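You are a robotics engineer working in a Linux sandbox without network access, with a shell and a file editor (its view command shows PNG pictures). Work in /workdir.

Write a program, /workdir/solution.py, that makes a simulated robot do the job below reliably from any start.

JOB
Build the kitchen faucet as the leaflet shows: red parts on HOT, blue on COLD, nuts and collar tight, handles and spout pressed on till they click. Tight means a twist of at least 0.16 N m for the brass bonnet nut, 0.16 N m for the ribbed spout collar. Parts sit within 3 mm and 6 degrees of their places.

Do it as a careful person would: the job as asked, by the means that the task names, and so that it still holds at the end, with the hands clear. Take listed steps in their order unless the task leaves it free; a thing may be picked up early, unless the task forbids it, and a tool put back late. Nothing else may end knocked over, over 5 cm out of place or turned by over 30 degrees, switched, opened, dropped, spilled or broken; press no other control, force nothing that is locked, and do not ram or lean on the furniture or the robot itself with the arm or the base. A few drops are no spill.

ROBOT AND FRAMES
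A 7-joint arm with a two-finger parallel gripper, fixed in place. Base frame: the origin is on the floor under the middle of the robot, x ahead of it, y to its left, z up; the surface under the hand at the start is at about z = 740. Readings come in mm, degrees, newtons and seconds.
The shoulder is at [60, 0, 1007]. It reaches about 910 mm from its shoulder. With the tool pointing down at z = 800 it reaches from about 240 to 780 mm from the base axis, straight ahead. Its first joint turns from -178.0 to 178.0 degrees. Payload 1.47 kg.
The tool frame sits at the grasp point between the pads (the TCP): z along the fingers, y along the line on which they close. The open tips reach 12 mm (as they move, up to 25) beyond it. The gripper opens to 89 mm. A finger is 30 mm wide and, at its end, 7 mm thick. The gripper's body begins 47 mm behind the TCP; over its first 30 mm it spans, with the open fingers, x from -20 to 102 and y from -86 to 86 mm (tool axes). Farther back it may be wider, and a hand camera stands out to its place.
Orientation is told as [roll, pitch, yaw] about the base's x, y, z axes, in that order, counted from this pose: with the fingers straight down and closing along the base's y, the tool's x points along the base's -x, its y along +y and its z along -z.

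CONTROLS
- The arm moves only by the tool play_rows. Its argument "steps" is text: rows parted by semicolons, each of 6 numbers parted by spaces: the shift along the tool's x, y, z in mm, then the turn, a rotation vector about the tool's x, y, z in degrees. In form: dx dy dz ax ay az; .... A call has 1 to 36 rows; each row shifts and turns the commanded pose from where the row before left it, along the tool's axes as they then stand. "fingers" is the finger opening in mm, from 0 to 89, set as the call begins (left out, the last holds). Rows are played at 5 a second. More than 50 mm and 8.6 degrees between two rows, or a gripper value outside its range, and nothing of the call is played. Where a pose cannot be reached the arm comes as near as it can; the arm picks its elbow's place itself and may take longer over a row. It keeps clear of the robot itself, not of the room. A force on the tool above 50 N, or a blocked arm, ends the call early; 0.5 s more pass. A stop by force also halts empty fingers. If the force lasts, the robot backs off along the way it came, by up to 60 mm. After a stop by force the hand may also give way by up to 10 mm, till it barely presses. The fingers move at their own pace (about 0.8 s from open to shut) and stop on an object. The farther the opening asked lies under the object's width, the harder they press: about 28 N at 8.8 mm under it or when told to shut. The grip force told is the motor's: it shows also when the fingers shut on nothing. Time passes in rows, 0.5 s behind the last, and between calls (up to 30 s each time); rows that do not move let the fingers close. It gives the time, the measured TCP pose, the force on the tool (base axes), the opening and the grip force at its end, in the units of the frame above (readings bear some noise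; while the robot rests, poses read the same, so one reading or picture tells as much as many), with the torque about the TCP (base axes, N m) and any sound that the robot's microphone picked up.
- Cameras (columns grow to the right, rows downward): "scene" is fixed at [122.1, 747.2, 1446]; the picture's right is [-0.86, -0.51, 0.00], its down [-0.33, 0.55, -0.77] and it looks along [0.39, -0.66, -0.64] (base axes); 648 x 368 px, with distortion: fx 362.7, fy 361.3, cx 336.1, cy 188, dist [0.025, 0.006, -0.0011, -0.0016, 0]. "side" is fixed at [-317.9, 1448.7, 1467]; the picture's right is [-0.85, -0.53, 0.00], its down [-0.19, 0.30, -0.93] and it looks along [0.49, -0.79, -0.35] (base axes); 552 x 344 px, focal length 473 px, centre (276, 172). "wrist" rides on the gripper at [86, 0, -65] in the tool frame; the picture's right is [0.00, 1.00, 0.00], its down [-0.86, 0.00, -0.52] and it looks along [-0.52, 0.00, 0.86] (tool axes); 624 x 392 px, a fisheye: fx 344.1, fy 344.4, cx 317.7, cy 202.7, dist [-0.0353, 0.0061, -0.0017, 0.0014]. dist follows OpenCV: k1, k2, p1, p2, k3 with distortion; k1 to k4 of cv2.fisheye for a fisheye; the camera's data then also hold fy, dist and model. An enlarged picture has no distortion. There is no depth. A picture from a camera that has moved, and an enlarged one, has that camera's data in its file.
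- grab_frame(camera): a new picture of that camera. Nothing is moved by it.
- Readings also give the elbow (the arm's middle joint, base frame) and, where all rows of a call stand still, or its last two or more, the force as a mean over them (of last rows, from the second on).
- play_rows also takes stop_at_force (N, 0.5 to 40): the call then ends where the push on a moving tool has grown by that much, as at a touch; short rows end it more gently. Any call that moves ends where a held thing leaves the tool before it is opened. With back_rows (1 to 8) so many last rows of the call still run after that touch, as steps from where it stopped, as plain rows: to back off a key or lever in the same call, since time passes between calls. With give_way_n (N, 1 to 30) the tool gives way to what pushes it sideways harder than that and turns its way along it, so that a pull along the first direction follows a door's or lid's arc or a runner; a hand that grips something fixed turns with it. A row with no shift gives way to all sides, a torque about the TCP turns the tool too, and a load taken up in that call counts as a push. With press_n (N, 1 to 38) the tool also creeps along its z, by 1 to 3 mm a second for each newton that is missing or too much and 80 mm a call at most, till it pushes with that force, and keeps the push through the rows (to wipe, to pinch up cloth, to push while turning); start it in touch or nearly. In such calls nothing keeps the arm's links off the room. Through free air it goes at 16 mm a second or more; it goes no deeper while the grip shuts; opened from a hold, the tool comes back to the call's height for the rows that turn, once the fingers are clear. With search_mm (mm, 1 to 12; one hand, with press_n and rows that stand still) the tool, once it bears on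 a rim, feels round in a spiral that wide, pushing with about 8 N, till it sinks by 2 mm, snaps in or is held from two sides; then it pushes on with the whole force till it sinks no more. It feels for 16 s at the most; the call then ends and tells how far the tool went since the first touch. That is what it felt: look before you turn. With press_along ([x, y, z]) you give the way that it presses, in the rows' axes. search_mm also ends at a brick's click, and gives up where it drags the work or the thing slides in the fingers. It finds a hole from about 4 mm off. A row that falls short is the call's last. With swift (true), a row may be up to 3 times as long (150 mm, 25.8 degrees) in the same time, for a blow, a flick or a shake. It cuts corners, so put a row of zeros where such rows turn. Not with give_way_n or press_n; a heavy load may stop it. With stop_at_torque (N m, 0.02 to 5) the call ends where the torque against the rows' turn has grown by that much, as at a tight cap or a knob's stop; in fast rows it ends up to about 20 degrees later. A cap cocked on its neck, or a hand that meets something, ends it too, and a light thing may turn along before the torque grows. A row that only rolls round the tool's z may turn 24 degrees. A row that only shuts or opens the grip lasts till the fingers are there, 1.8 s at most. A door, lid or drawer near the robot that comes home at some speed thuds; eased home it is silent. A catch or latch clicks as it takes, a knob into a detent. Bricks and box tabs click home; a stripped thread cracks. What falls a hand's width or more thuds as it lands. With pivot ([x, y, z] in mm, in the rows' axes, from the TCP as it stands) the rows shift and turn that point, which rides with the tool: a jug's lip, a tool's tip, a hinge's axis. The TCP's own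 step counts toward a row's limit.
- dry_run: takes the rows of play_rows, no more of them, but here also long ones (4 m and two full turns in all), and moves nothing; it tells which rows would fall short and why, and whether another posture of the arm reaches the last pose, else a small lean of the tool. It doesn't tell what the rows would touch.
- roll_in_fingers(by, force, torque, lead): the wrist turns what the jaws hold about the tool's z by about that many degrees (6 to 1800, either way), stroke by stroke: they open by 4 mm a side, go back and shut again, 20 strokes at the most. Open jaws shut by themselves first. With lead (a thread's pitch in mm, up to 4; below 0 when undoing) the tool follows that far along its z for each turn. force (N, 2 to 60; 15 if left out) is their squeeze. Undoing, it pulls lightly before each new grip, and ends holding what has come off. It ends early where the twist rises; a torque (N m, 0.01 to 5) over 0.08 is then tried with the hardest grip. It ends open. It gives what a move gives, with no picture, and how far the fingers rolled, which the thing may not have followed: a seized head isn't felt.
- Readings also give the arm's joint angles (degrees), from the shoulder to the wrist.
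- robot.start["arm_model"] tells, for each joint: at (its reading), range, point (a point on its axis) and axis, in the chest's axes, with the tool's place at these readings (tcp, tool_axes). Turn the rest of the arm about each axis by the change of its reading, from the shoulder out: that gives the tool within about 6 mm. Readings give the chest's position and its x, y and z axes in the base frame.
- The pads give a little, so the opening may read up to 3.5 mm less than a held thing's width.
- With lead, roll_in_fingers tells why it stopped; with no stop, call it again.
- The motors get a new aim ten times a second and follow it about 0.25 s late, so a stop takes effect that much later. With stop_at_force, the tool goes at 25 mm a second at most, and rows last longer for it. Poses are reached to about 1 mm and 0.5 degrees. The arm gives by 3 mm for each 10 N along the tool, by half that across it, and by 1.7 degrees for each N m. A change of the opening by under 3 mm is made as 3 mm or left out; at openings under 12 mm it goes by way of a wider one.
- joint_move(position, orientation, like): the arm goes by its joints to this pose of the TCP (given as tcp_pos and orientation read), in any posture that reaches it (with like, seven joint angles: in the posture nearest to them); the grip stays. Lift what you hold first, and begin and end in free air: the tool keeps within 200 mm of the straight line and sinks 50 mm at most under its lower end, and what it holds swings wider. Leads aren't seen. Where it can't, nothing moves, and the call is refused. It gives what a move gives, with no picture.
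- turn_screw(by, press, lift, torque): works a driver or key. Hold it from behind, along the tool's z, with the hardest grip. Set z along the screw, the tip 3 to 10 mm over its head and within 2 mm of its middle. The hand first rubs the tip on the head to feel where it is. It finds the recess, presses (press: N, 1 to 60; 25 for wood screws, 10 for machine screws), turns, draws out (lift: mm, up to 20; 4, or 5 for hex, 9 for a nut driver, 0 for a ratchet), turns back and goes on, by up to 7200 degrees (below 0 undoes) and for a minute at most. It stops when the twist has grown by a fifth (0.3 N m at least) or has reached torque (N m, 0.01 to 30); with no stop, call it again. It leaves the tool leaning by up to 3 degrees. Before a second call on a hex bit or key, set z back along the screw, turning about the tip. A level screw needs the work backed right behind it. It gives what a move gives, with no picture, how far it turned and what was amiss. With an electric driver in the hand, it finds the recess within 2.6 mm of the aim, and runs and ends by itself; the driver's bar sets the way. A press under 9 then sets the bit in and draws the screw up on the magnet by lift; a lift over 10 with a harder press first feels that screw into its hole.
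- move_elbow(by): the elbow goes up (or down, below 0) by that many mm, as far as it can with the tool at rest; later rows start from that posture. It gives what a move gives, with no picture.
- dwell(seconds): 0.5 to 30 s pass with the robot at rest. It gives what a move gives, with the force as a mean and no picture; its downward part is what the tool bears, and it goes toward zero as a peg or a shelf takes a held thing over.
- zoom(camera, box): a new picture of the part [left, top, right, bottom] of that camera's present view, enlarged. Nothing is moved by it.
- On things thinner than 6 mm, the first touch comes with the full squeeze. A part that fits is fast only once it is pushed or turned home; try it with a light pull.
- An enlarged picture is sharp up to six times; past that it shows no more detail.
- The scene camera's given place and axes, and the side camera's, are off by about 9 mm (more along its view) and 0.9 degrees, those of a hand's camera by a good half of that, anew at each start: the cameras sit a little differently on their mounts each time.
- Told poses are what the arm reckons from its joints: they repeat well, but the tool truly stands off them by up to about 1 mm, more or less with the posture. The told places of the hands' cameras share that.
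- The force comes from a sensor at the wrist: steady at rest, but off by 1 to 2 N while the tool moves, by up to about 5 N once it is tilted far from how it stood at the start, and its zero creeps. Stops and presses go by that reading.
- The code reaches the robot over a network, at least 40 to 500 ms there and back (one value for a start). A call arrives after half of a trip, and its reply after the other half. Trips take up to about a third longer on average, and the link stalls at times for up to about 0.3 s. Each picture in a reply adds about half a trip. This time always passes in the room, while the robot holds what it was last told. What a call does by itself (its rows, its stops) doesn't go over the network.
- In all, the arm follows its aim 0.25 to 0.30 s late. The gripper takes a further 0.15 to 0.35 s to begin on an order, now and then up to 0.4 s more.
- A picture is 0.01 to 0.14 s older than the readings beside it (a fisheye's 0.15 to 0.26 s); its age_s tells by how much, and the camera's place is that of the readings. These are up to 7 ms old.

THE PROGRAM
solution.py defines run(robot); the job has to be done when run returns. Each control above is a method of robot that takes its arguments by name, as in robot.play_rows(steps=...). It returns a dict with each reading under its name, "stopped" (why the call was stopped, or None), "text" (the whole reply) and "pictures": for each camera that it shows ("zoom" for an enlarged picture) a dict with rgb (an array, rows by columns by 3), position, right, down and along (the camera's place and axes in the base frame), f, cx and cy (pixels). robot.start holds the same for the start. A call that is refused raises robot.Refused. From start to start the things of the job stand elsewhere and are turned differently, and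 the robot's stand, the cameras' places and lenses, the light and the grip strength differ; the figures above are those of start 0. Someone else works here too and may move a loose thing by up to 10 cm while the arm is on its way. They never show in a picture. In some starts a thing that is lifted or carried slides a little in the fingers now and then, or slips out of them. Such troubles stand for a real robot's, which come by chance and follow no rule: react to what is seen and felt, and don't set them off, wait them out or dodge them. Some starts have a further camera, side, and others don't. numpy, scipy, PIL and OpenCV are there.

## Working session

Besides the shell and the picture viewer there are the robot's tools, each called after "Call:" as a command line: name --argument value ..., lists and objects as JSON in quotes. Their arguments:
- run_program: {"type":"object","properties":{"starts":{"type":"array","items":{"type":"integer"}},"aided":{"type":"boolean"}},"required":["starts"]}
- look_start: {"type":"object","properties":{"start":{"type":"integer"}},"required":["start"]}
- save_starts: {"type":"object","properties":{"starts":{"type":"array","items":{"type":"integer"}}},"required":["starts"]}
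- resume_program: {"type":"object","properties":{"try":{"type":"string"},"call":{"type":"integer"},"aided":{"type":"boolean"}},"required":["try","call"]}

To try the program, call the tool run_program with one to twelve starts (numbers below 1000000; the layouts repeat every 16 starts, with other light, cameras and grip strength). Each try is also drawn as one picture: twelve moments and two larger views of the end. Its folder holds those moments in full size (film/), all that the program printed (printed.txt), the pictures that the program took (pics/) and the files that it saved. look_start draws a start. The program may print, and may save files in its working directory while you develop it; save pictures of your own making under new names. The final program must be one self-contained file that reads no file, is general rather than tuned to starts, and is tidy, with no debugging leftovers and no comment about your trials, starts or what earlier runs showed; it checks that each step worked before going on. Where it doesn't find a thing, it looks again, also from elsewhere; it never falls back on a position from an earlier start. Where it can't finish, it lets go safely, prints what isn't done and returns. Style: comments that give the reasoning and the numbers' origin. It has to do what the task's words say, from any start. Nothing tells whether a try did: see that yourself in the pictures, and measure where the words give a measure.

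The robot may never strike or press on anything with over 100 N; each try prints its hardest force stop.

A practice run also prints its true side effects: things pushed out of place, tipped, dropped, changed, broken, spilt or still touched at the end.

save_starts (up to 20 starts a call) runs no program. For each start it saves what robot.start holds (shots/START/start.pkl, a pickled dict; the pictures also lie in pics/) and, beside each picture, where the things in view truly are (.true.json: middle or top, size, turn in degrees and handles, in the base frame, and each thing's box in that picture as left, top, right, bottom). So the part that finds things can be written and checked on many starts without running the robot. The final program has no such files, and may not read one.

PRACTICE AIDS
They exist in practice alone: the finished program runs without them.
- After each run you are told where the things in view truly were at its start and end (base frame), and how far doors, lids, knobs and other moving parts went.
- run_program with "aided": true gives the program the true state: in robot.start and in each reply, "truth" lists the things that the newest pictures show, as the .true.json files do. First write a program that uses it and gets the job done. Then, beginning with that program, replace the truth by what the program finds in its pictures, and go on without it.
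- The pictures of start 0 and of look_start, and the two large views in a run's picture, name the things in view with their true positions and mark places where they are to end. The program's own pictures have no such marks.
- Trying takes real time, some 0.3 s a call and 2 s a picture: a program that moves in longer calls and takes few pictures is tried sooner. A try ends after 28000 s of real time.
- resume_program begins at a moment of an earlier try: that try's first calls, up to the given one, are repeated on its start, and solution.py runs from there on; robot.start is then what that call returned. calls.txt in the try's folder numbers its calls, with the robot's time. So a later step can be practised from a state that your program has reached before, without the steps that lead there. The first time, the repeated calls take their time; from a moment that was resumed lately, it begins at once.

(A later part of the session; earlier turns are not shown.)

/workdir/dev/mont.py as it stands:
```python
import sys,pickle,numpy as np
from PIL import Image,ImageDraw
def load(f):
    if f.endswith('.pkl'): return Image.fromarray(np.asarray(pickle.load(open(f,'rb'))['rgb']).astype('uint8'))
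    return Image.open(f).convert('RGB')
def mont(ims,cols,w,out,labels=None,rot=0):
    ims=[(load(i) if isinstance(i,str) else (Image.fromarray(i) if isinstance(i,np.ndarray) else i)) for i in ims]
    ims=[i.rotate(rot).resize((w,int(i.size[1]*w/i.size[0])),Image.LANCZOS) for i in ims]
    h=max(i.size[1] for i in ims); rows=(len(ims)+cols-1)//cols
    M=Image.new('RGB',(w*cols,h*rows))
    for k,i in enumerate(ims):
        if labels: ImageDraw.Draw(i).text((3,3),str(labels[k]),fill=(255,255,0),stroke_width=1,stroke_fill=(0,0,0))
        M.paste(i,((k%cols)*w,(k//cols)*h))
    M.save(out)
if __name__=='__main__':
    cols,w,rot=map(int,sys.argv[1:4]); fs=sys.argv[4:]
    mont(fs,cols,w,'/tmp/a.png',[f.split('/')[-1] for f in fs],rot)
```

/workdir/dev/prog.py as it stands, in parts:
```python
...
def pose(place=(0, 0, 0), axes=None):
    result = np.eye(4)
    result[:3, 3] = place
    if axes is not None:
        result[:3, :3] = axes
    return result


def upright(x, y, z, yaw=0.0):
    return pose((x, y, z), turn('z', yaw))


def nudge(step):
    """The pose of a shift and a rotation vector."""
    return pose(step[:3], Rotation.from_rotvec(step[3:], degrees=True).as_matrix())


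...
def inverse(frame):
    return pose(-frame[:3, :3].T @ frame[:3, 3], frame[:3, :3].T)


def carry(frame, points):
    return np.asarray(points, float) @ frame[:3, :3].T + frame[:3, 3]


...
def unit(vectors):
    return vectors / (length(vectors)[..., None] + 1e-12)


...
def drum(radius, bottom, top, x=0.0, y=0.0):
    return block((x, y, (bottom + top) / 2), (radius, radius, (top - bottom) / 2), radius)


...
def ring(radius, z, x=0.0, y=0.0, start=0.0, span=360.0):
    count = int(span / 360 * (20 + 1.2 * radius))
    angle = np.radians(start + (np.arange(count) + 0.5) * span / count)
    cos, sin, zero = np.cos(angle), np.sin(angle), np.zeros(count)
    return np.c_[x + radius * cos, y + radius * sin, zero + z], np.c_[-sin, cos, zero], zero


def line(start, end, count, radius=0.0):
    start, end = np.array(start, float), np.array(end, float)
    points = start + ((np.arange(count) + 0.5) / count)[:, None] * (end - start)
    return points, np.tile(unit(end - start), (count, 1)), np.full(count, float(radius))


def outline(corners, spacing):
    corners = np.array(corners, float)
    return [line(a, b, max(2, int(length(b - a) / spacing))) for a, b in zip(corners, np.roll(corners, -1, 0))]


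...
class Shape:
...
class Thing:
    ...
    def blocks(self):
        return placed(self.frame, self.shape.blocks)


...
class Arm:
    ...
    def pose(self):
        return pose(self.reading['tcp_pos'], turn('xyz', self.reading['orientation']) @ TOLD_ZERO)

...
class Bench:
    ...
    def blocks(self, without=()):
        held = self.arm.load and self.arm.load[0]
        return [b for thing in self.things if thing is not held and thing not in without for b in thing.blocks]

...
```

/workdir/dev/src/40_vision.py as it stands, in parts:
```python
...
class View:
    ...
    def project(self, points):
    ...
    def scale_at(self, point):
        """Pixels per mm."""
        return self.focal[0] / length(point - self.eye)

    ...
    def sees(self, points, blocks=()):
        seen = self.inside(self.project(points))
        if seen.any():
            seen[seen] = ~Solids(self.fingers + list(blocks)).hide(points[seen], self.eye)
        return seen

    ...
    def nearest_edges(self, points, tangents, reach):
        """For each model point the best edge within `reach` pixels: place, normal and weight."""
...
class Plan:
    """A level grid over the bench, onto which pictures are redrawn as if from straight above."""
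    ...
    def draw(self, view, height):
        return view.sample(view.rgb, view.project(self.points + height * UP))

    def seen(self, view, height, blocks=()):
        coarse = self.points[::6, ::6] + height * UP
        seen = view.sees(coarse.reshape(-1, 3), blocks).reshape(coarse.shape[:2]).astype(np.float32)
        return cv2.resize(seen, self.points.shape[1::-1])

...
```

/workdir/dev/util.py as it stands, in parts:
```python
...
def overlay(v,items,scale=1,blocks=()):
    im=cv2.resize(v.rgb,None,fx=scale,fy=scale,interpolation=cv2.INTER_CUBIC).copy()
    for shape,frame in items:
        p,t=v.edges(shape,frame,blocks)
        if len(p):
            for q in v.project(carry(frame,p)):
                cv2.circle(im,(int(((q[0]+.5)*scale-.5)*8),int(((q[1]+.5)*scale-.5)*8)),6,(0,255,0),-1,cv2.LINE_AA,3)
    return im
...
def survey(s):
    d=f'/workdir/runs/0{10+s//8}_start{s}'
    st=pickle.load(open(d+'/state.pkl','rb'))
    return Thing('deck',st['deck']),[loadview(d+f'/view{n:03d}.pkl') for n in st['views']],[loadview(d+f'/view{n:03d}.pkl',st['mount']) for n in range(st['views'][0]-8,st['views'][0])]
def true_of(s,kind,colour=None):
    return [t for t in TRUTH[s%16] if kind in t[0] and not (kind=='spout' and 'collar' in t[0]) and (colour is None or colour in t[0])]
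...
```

View /tmp/a.png

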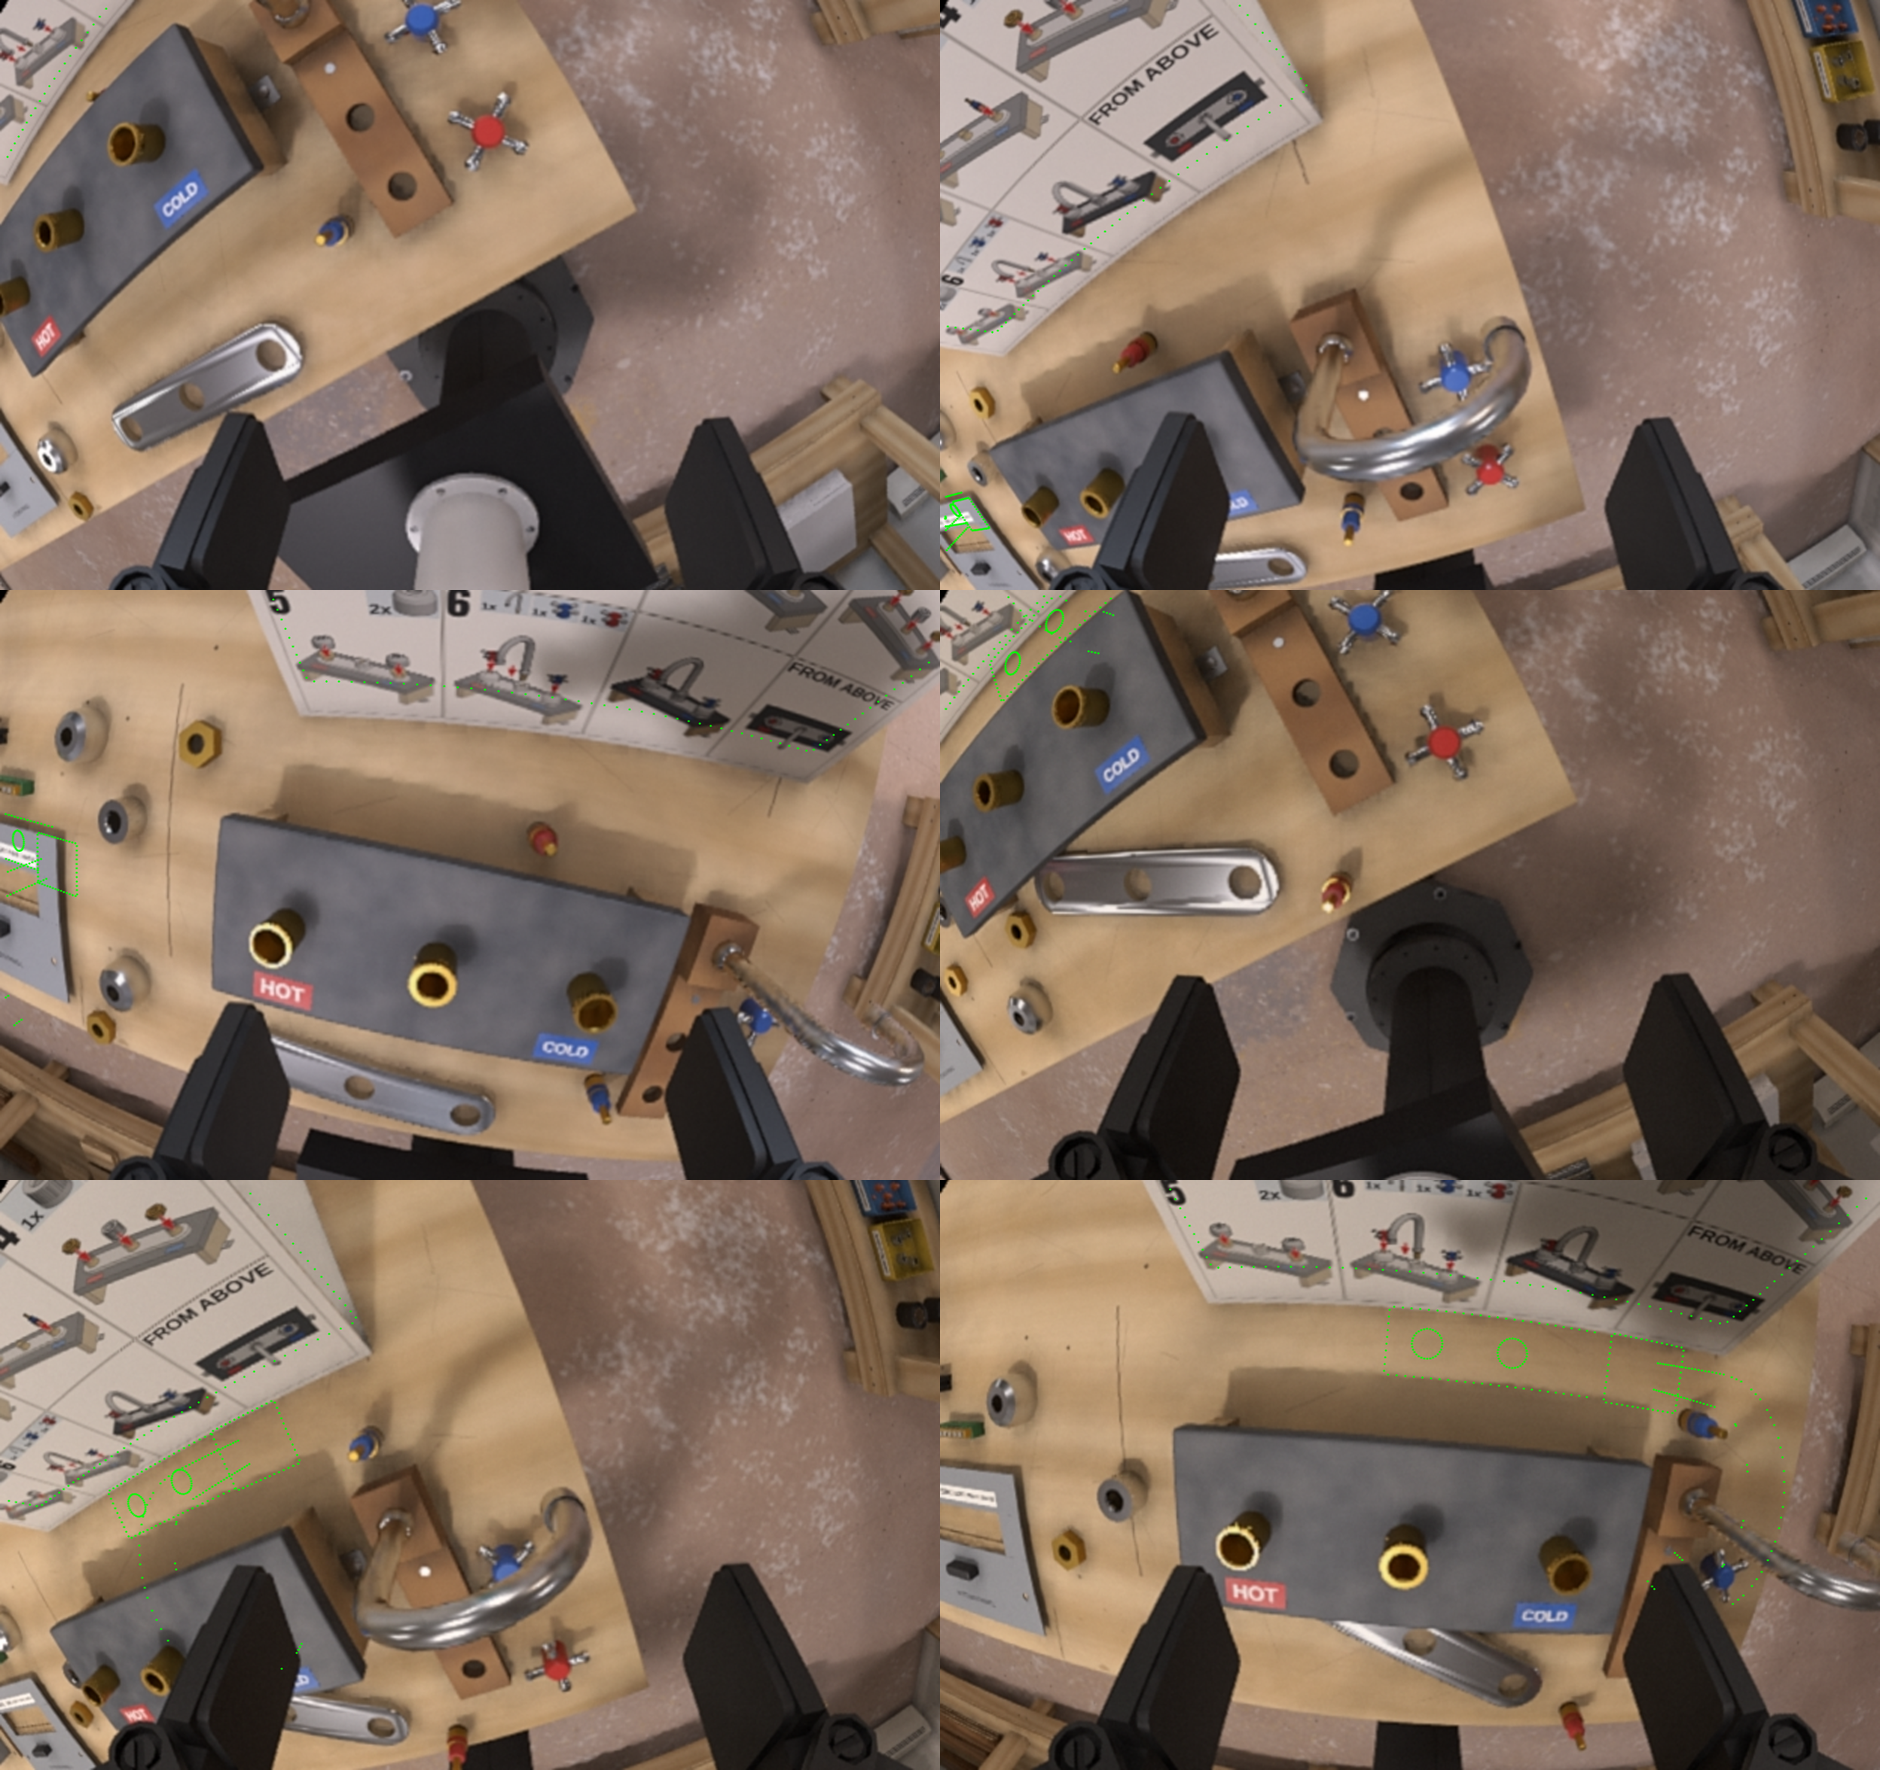

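```bash
cd /workdir && cat >> dev/util.py <<'EOF'
def ortho(views,frame,xs,ys,h,blocks=(),tick=20):
    p=Plan(frame,xs,ys); tot=0;w=1e-3
    for v in views:
        ww=p.seen(v,h,blocks)[...,None]*(unit(v.eye-p.points)[...,2:]**4); tot=tot+ww*p.draw(v,h); w=w+ww
    im=np.clip(tot/w,0,255).astype('uint8').copy()
    for a in range(int(np.ceil(xs[0]/tick)*tick),int(xs[-1]),tick):
        c=int(round((a-xs[0])/p.step)); im[::6,c]=(0,255,255); cv2.putText(im,str(a),(c+2,10),0,.35,(255,255,255))
    for a in range(int(np.ceil(ys[0]/tick)*tick),int(ys[-1]),tick):
        c=int(round((a-ys[0])/p.step)); im[c,::6]=(0,255,255); cv2.putText(im,str(a),(2,c-2),0,.35,(255,255,255))
    return im
def param_fit(make,p0,views,frame,blocks=(),reaches=(3,2,1.2,.8),prior=5.):
    """make(p)->list of curves; fits p."""
    p=np.array(p0,float); p0=p.copy()
    def pts(p,eye):
        P,T,R=(np.concatenate(c) for c in zip(*make(p)))
        a=unit(np.cross(T,P-eye))*R[:,None]; b=R>0
        return np.vstack([P+a,(P-a)[b]]),np.vstack([T,T[b]])
    frames=frame if isinstance(frame,list) else [frame]*len(views)
    bl=blocks if (len(blocks) and isinstance(blocks[0],list)) else [blocks]*len(views)
    for r in reaches:
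        M=[]
        for v,f,b in zip(views,frames,bl):
            e=carry(inverse(f),v.eye); P,T=pts(p,e); ok=v.sees(carry(f,P),b)
            if ok.sum()>3: M.append((v,f,e,ok)+v.nearest_edges(carry(f,P[ok]),T[ok]@f[:3,:3].T,max(1.5,r*v.scale_at(carry(f,P.mean(0))))))
        fun=lambda q:np.concatenate([(q-p0)/prior]+[2*w*((v.project(carry(f,pts(q,e)[0][ok]))-px)*n).sum(1) for v,f,e,ok,px,n,w in M])
        p=least_squares(fun,p,loss='cauchy',f_scale=1.5).x
    return p
EOF
cat > /tmp/d3.py <<'EOF'
import sys; sys.path.insert(0,'/workdir/dev')
from util import *
ims=[]
deck,vs,cal=survey(13)
for h in (20,25,30,45,50): ims.append(ortho(vs,deck.frame@pose((0,0,-80)),np.arange(-170,80,.33),np.arange(-270,-170,.33),h,deck.blocks))
mont(ims,2,756,'/tmp/a.png',[20,25,30,45,50])
EOF
python3 /tmp/d3.py
```

```text
(no output)
```

View /tmp/a.png

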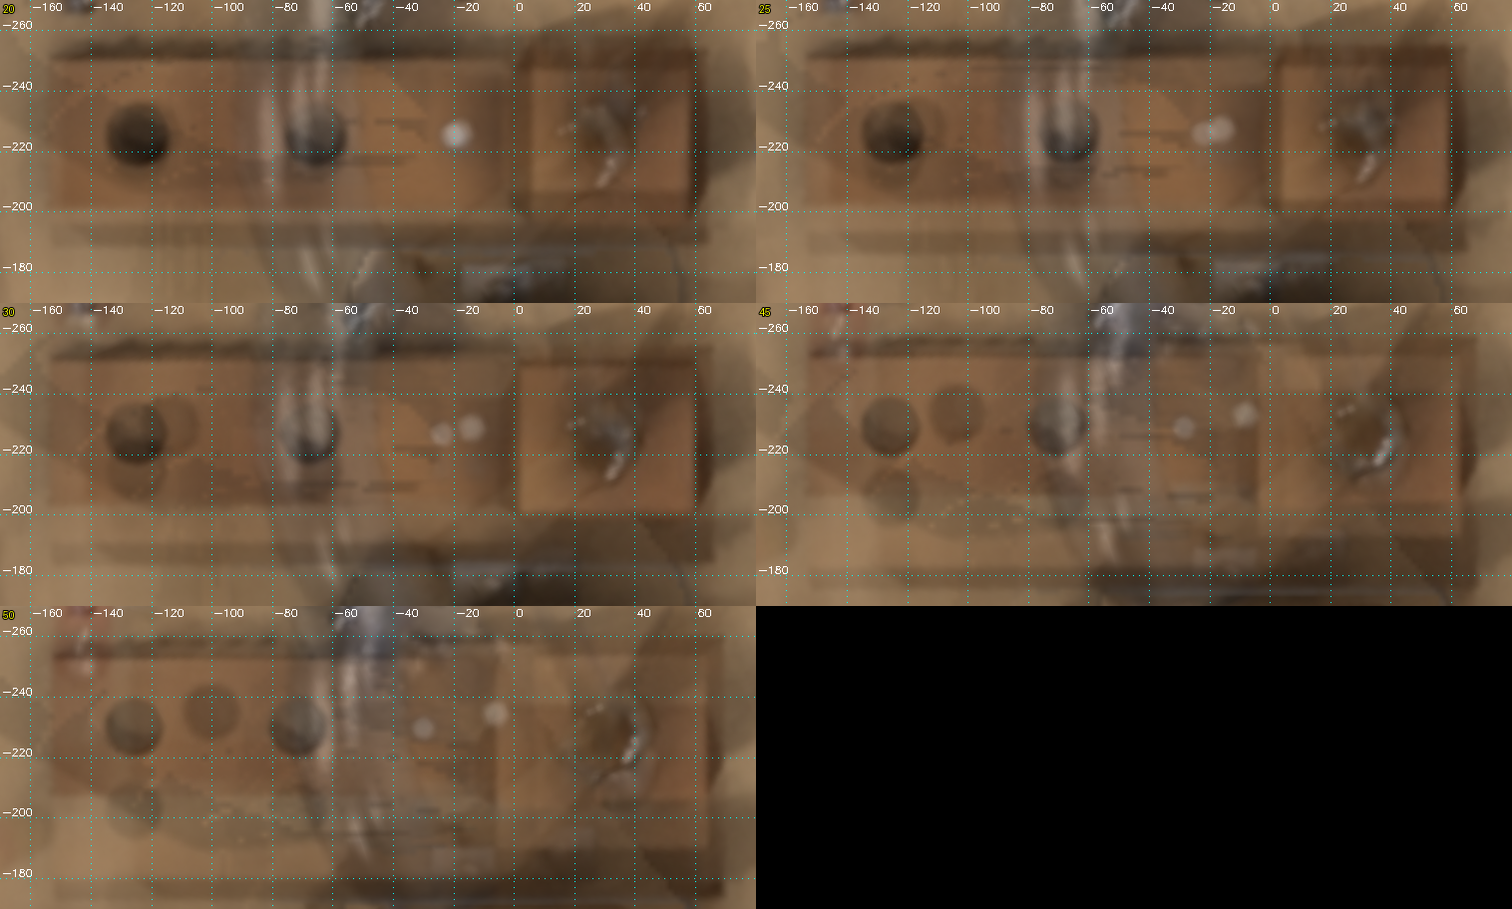

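```bash
cd /workdir && cat > /tmp/d4.py <<'EOF'
import sys; sys.path.insert(0,'/workdir/dev')
from util import *
V=[];F=[];B=[]
for s in (0,1,7,11,13,15,2,5):
    deck,vs,cal=survey(s)
    for v in vs[1:5]: V.append(v);F.append(deck.frame@pose((0,0,-80)));B.append(deck.blocks)
def holder(p):
    x0,x1,x2,y0,y1,h1,h2,a,b,r,sx,sr=p; yc=(y0+y1)/2
    return outline([(x1,y0,h2),(x2,y0,h2),(x2,y1,h2),(x1,y1,h2)],4)+[ring(r,h1,a,yc),ring(r,h1,b,yc),ring(sr,h1,sx,yc),line((x0,y0,h1),(x0,y1,h1),10),line((x0,y0,h1),(-5,y0,h1),20),line((x0,y1,h1),(-5,y1,h1),20)]
print(param_fit(holder,[-150,1,60,-250,-200,20,30,-125,-66,10.5,-19.5,4],V,F,B))
ims=[]
for s in (1,13):
    deck,vs,cal=survey(s)
    D=deck.frame@pose((0,0,-80))
    def spout(p):
        x,y,yaw,ax,ay,R,H,r=p
        f=upright(x,y,0,yaw)@nudge([0,0,0,ax,ay,0])
        bend=[carry(f,[R*(1-np.cos(a)),0,H+R*np.sin(a)]) for a in np.radians(np.arange(0,181,15))]
        return [line(carry(f,[0,0,55]),bend[0],25,r)]+[line(a,b,3,r) for a,b in zip(bend,bend[1:])]
    p=param_fit(spout,[30,-225,-90,0,2,55,153,9],vs+cal,D,deck.blocks,reaches=(5,4,3,2,1.2,.8)); print(p)
    sh=Shape(spout(p),[drum(1,0,1)])
    for v in vs[3:5]+cal[1:8]:
        if v.sees(carry(D,sh.points)).mean()>.3: ims.append(overlay(v,[(sh,D)],2,deck.blocks))
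mont(ims[:4],2,940,'/tmp/a.png')
EOF
python3 /tmp/d4.py; grep -h -A0 -o '"name": "gooseneck spout"[^}]*}' shots/1/pics/000_scene.true.json;  grep -h -o '"name": "faucet leaflet"[^}]*}' shots/{6,12}/pics/*.true.json | head -2
```

```text
"name": "gooseneck spout", "centre": [510.0, -172.0, 847.0], "size": [27.0, 135.0, 216.0], "yaw": 0.0, "tilt": 2, "foot_top_z": [737.0, 957.0], "box": [408, 222, 454, 299]}
"name": "faucet leaflet", "centre": [551.0, 716.0, 873.0], "size": [420.0, 193.0, 265.0], "yaw": -49.0, "tilt": 0, "foot_top_z": [740.0, 1005.0], "box": [198, 76, 351, 217]}
"name": "faucet leaflet", "centre": [551.0, 716.0, 873.0], "size": [420.0, 193.0, 265.0], "yaw": -49.0, "tilt": 0, "foot_top_z": [740.0, 1005.0], "box": [0, 75, 185, 262]}Traceback (most recent call last):
  File "/tmp/d4.py", line 10, in <module>
    print(param_fit(holder,[-150,1,60,-250,-200,20,30,-125,-66,10.5,-19.5,4],V,F,B))
          ~~~~~~~~~^^^^^^^^^^^^^^^^^^^^^^^^^^^^^^^^^^^^^^^^^^^^^^^^^^^^^^^^^^^^^^^^
  File "/workdir/dev/util.py", line 61, in param_fit
    p=least_squares(fun,p,loss='cauchy',f_scale=1.5).x
      ~~~~~~~~~~~~~^^^^^^^^^^^^^^^^^^^^^^^^^^^^^^^^^
    return func(*args, **kwargs)
    result = trf(vector_fun.fun, vector_fun.jac, x0, f0, J0, lb, ub, ftol, xtol,
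                 gtol, max_nfev, x_scale, loss_function, tr_solver,
                 tr_options.copy(), verbose, callback=callback_wrapped)
    return trf_no_bounds(
        fun, jac, x0, f0, J0, ftol, xtol, gtol, max_nfev, x_scale,
        loss_function, tr_solver, tr_options, verbose, callback=callback)
    f_new = fun(x_new)
    self._update_fun()
    ~~~~~~~~~~~~~~~~^^
    self.f = self.fun_wrapped(xp_copy(self.x))
             ~~~~~~~~~~~~~~~~^^^^^^^^^^^^^^^^^
    return np.atleast_1d(self.fun(x))
                         ~~~~~~~~^^^
    return self.f(x, *self.args, **self.kwargs)
           ~~~~~~^^^^^^^^^^^^^^^^^^^^^^^^^^^^^^
  File "/workdir/dev/util.py", line 60, in <lambda>
    fun=lambda q:np.concatenate([(q-p0)/prior]+[2*w*((v.project(carry(f,pts(q,e)[0][ok]))-px)*n).sum(1) for v,f,e,ok,px,n,w in M])
                                                                        ~~~~~~~~~~~^^^^
IndexError: boolean index did not match indexed array along axis 0; size of axis is 191 but size of corresponding boolean axis is 190
```

View /tmp/a.png

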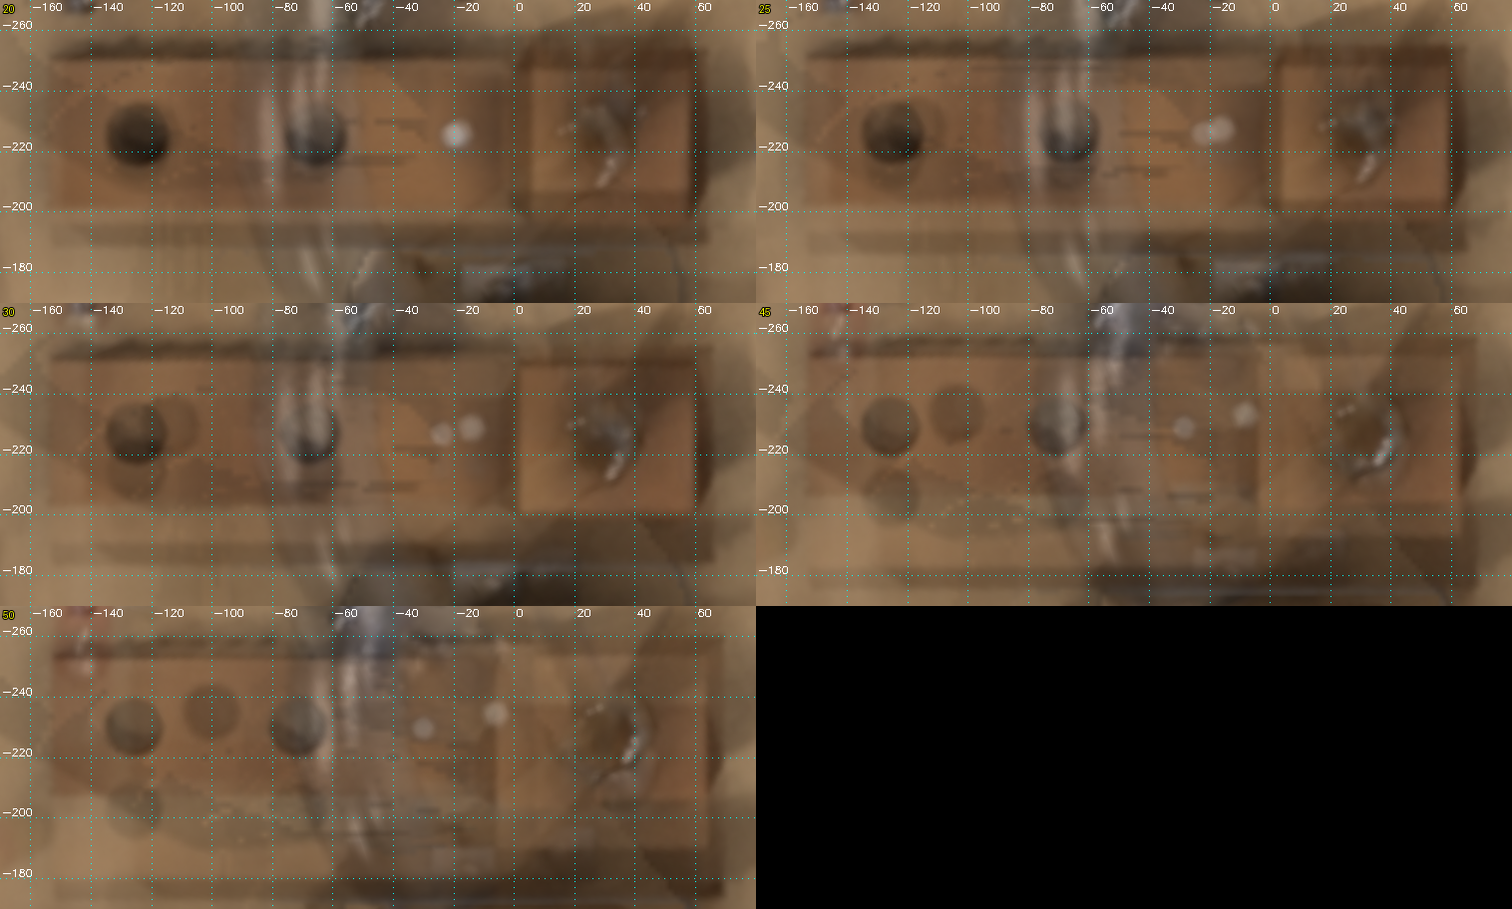

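```bash
cd /workdir && cat >> dev/util.py <<'EOF'
def ringN(radius,z,x=0.,y=0.,n=32):
    a=(np.arange(n)+.5)*2*np.pi/n; c,s,o=np.cos(a),np.sin(a),np.zeros(n)
    return np.c_[x+radius*c,y+radius*s,o+z],np.c_[-s,c,o],o
def outlineN(c,n=10):
    c=np.array(c,float); return [line(a,b,n) for a,b in zip(c,np.roll(c,-1,0))]
EOF
sed -i 's/ring(r,/ringN(r,/g; s/ring(sr,/ringN(sr,/; s/outline(\[\(.*\)\],4)+/outlineN([\1])+/' /tmp/d4.py
cat >> /tmp/d4.py <<'EOF'
for s in (1,6,13,12):
    deck,vs,cal=survey(s); t=true_of(s,'faucet leaflet')[0]
    lf=upright(t[1],t[2],deck.frame[2,3]-80,t[3]+90)@pose((-96.5,0,0))
    def leaf(p):
        x,y,yaw,w,z0,back=p; f=upright(x,y,0,yaw)
        return outlineN(carry(f,[(0,-w,z0),(0,w,z0),(back,w,265),(back,-w,265)]),30)
    print(s,param_fit(leaf,[0,0,0,210,0,100],vs+cal,lf,deck.blocks,reaches=(14,10,8,5,3,2,1.2),prior=30))
EOF
python3 /tmp/d4.py
```

```text
[-154.16    0.78   60.54 -249.41 -199.48   15.34   33.57 -124.18  -64.32   10.49  -19.04    3.63]
[  30.05 -223.06  -90.23   -0.04    2.46   54.68  151.14    9.2 ]
[  31.56 -222.47  -90.07    0.56    2.54   55.34  151.63    8.79]
1 [  0.97   5.53  -0.23 206.26   4.65 150.48]
6 [ -0.1   -1.66   0.2  208.48   4.45 106.06]
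13 [  0.61   1.48   0.15 206.08   5.3  135.1 ]
12 [  1.     1.    -0.43 210.95   4.35 102.53]
```

```bash
cd /workdir && cat > /tmp/d5.py <<'EOF'
import sys; sys.path.insert(0,'/workdir/dev')
from util import *
ims=[]
for s,ks in ((1,(3,5)),(12,(4,5))):
    deck,vs,cal=survey(s); t=true_of(s,'faucet leaflet')[0]
    lf=upright(t[1],t[2],deck.frame[2,3]-80,t[3]+90)@pose((-96.5+1,1,0))
    sh=[Shape(outlineN([(0,-210,4),(0,210,4),(b,210,265),(b,-210,265)],n),[drum(1,0,1)]) for b,n in ((134,60),(100,20))]
    for k in ks: ims.append(overlay(vs[k],[(x,lf) for x in sh],2,deck.blocks))
mont(ims,2,800,'/tmp/a.png')
EOF
python3 /tmp/d5.py
```

```text
(no output)
```

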